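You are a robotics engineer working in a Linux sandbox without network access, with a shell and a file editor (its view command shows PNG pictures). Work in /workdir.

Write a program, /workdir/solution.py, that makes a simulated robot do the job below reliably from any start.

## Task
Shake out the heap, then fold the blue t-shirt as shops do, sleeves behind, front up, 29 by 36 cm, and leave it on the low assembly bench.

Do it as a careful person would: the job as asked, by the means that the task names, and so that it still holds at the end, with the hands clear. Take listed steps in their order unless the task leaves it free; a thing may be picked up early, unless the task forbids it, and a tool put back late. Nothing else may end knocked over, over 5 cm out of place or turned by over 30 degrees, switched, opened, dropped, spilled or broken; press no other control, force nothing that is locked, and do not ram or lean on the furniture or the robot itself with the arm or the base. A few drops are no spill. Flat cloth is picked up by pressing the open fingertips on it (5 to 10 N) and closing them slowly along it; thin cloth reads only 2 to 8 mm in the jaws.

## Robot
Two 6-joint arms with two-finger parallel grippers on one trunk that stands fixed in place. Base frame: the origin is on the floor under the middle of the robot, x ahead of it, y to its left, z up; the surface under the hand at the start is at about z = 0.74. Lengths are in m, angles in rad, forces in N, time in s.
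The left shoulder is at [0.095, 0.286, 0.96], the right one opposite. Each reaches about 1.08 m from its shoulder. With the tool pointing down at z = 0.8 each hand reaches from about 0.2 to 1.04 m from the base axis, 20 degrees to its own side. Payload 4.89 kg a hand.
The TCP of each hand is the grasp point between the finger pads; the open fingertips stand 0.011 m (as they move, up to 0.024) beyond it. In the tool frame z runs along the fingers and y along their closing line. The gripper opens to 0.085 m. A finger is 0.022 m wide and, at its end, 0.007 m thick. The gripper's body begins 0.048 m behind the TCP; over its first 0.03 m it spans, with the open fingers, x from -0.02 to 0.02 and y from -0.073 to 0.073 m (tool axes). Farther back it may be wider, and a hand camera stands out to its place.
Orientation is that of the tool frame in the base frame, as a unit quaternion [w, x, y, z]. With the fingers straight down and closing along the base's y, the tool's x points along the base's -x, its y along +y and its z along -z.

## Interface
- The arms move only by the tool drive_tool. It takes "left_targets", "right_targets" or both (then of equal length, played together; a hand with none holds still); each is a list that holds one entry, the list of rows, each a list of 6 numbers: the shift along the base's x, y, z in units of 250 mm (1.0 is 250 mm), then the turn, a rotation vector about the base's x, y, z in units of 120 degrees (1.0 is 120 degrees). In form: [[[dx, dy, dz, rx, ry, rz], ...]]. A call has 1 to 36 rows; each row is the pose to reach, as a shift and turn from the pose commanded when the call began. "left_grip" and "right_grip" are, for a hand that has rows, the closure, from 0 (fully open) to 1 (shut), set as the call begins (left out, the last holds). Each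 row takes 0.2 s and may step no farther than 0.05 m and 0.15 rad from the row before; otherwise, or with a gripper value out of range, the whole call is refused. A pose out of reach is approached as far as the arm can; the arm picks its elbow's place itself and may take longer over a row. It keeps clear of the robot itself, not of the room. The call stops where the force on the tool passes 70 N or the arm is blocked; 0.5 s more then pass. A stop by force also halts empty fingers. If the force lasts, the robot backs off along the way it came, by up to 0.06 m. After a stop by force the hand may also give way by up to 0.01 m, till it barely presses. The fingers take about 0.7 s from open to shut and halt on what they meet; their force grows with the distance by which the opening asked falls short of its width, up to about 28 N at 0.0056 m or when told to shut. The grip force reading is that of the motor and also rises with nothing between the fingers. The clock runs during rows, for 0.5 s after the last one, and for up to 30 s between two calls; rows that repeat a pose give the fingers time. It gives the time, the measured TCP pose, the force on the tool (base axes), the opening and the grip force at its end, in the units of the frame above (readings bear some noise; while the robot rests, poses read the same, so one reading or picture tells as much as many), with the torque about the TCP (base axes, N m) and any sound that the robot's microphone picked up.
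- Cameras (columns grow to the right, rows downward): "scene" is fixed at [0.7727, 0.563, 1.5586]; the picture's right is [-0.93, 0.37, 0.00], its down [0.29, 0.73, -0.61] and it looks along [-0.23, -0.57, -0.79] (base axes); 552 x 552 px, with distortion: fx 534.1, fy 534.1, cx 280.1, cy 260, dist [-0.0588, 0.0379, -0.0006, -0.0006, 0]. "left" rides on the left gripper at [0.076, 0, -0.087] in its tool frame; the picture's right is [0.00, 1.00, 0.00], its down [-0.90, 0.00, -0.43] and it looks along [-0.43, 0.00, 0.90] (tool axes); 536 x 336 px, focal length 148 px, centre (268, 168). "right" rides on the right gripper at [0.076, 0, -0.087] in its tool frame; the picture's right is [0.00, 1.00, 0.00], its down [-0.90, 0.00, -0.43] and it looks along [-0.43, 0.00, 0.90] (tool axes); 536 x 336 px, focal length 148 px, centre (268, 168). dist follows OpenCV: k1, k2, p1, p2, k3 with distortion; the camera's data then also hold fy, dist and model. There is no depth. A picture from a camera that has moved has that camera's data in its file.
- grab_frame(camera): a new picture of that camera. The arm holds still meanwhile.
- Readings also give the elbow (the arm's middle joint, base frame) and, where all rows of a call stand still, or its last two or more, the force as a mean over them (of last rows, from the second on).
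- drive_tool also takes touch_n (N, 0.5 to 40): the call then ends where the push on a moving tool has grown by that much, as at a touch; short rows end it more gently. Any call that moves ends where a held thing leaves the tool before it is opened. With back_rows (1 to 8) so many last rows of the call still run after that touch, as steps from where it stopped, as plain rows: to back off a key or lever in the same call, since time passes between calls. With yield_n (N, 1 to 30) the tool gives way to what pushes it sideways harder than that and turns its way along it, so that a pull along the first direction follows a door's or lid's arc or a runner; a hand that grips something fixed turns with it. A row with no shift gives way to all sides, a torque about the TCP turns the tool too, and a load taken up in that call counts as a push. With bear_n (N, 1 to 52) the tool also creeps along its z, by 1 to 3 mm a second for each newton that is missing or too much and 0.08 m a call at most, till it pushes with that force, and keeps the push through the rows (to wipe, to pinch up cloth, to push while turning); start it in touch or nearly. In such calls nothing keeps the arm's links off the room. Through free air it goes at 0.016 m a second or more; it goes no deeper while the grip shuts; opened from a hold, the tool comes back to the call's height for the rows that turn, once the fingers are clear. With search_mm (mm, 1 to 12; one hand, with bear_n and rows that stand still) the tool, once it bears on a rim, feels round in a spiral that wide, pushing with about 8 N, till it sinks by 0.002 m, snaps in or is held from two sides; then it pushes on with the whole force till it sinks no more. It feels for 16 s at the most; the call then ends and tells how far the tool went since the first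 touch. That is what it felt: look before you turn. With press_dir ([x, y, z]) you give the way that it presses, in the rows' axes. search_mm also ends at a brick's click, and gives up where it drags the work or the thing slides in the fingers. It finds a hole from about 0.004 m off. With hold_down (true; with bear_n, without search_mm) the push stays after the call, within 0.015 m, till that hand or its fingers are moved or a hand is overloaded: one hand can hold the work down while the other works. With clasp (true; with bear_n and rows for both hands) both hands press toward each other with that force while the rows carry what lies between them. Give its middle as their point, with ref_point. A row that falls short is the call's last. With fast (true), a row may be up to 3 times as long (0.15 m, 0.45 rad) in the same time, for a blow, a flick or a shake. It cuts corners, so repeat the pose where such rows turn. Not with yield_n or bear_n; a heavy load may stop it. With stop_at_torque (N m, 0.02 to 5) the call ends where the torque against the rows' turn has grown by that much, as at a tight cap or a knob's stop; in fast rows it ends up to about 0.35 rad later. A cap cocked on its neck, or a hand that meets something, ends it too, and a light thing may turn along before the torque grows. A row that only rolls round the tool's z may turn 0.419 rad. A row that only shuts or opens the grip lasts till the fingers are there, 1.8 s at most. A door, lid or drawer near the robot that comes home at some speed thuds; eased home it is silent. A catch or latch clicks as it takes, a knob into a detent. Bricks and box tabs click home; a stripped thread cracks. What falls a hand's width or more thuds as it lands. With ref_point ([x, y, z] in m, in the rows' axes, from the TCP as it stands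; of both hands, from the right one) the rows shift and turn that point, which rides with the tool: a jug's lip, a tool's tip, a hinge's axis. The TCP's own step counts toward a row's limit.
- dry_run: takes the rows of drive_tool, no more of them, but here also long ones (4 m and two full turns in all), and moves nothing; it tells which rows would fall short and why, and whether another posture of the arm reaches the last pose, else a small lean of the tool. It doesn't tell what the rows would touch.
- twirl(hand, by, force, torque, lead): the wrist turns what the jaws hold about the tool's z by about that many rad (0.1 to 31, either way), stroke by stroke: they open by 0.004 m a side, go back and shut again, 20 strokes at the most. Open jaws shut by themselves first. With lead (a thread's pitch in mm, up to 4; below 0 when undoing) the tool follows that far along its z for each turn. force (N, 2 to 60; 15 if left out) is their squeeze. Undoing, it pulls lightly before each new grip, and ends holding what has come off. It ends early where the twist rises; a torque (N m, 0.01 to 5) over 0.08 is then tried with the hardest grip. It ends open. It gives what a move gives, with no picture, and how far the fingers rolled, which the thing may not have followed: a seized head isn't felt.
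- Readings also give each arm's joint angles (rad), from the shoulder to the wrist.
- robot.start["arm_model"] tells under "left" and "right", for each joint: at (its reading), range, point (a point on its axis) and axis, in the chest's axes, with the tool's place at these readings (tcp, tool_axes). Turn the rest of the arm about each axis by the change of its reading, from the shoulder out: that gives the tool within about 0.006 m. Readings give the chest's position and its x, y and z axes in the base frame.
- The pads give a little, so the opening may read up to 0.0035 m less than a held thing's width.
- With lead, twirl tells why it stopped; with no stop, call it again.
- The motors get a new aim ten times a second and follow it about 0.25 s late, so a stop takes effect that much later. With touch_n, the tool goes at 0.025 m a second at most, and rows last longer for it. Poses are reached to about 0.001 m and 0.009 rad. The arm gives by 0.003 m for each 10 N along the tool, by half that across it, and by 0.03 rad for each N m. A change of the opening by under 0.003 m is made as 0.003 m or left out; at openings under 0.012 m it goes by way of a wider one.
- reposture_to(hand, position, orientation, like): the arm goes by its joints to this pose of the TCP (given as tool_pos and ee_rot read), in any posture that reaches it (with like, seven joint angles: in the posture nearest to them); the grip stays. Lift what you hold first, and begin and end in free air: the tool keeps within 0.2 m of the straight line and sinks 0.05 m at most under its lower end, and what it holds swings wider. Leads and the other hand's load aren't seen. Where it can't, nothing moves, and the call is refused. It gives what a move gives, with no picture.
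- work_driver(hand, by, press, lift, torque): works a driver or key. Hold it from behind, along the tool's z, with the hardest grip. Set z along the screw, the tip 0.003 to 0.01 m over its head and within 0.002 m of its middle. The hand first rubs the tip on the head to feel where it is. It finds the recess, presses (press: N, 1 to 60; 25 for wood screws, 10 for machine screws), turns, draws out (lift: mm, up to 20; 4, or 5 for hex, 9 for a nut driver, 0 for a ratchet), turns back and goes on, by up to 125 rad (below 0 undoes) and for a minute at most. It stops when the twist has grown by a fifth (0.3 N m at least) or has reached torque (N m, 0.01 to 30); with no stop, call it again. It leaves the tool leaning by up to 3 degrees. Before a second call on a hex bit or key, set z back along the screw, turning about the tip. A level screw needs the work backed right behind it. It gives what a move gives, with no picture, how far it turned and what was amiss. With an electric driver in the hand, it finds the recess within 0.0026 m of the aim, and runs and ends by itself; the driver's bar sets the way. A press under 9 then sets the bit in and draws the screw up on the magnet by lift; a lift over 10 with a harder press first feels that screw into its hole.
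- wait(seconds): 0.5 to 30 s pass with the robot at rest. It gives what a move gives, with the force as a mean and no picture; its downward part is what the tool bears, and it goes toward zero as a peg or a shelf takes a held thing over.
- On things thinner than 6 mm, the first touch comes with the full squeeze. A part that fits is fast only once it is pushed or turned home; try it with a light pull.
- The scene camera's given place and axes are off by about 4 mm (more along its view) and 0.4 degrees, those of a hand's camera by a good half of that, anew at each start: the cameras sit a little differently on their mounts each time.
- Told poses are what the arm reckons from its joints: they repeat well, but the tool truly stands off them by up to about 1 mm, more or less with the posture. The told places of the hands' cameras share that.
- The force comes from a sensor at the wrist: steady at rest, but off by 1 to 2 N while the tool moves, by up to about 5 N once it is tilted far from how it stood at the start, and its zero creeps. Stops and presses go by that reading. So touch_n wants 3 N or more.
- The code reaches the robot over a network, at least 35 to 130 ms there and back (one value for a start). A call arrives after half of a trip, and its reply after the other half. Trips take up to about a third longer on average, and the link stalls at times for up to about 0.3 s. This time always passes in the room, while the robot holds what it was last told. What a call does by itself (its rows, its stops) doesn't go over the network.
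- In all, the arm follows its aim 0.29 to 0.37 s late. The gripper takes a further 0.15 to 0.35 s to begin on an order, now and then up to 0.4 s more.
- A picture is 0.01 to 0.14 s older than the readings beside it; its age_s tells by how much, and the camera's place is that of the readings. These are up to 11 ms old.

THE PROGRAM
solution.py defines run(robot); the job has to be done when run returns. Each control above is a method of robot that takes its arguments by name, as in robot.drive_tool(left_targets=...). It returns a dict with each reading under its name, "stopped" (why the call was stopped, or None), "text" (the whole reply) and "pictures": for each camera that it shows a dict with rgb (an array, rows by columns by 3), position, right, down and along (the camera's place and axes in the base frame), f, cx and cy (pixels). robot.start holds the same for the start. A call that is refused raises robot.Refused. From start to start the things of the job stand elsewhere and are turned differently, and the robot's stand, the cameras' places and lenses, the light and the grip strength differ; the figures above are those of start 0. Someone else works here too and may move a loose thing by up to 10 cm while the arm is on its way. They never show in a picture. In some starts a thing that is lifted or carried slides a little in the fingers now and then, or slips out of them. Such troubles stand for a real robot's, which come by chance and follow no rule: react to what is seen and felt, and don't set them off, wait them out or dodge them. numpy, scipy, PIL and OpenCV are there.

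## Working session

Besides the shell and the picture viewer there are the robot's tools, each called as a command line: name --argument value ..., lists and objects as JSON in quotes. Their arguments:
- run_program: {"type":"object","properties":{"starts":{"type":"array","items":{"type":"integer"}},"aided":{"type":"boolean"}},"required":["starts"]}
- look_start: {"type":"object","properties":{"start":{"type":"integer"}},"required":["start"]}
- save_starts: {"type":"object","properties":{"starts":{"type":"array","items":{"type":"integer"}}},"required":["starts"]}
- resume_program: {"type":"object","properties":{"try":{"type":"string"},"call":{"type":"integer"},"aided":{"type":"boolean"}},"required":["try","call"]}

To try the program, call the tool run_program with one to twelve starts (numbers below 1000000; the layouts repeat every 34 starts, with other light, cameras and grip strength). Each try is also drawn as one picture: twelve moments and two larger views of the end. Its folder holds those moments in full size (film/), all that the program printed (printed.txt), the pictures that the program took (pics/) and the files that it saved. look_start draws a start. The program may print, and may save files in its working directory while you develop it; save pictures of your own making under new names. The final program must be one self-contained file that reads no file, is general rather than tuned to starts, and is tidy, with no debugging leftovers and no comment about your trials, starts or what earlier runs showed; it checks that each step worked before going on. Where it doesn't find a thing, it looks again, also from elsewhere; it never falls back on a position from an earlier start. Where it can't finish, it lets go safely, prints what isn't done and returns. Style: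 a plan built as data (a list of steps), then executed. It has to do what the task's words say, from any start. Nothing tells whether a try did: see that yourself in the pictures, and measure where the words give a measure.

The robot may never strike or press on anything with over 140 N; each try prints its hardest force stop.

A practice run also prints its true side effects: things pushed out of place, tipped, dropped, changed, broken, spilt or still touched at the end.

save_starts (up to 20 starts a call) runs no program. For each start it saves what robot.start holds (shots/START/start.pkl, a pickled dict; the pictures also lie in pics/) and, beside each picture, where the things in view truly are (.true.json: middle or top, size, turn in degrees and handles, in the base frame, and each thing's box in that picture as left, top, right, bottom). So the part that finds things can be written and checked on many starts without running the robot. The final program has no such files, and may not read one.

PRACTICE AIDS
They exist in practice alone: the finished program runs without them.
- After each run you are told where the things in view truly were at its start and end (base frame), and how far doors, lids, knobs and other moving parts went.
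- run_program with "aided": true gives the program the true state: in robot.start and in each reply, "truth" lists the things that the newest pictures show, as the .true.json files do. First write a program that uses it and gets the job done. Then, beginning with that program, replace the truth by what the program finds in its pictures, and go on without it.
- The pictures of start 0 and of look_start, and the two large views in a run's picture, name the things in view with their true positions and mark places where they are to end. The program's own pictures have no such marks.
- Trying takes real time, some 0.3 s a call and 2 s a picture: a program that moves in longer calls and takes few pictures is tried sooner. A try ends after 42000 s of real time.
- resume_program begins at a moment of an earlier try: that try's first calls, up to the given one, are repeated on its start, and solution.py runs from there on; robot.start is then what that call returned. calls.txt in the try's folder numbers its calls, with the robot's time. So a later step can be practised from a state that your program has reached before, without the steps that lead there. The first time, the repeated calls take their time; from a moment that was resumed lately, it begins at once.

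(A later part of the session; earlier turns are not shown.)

View /workdir/v/a.png

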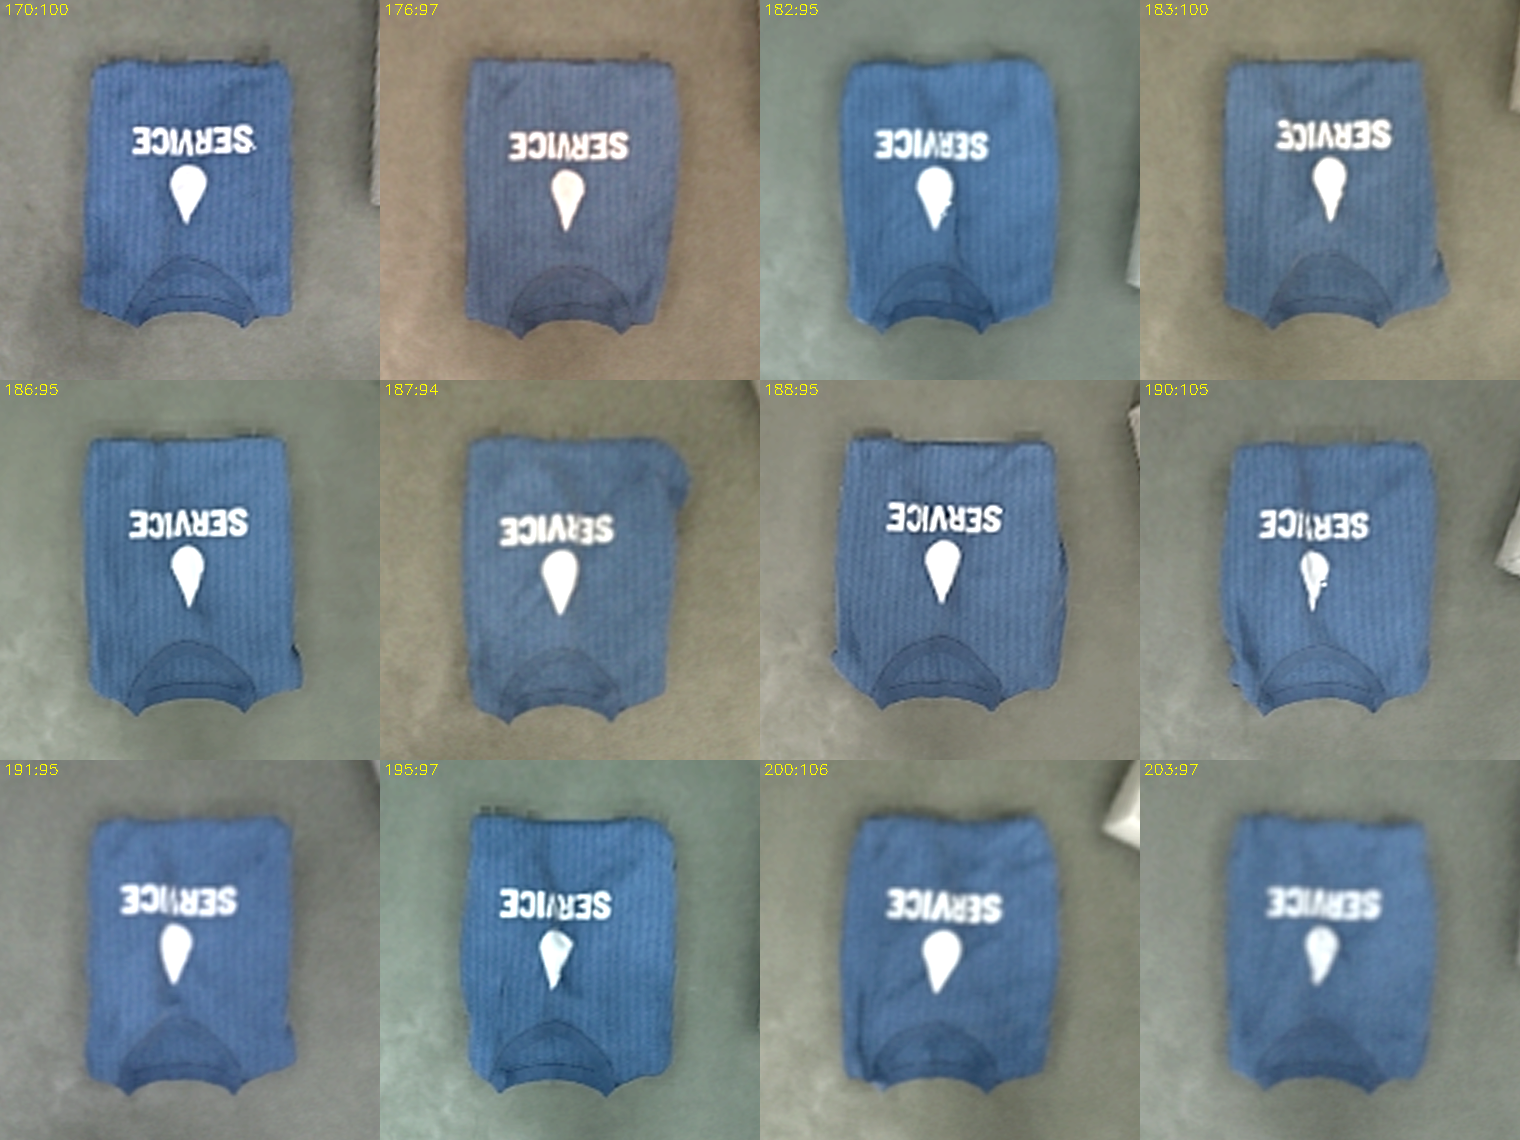

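```bash
cd /workdir && cat src_020/*.py | cmp - solution.py && echo identical; python3 -m py_compile solution.py && echo compiles; wc -l solution.py; grep -nE "open\(|imwrite|imread|pickle|truth|np\.load|np\.save|\.save\(" solution.py; grep -niE "trial|earlier run|start [0-9]+|debug|todo" solution.py; sed -n 1,40p solution.py
```

```text
identical
compiles
934 solution.py
"""Shake out a heaped t-shirt and fold it as shops do: sleeves behind, front up."""
from collections import Counter
from dataclasses import dataclass
from typing import Callable

import cv2
import numpy as np
from scipy import ndimage
from scipy.spatial import cKDTree
from scipy.spatial.transform import Rotation

HANDS = ("left", "right")
BENCH_Z, BENCH_DEPTH, TOTE_HEIGHT = 0.74, 0.8, 0.075
UP = np.array([0.0, 0.0, 1.0])


class Setback(Exception):
    """A step did not have the result that the next one needs."""


# ---------------------------------------------------------------- plane geometry

def unit(v):
    return np.asarray(v, float) / max(np.linalg.norm(v), 1e-9)


def heading(v):
    return float(np.arctan2(v[1], v[0]))


def toward(angle):
    return np.array([np.cos(angle), np.sin(angle)])


def wrap(angle, period=2 * np.pi):
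    return (angle + period / 2) % period - period / 2


def above(xy, height):
    """The point at a height over the bench top."""
```

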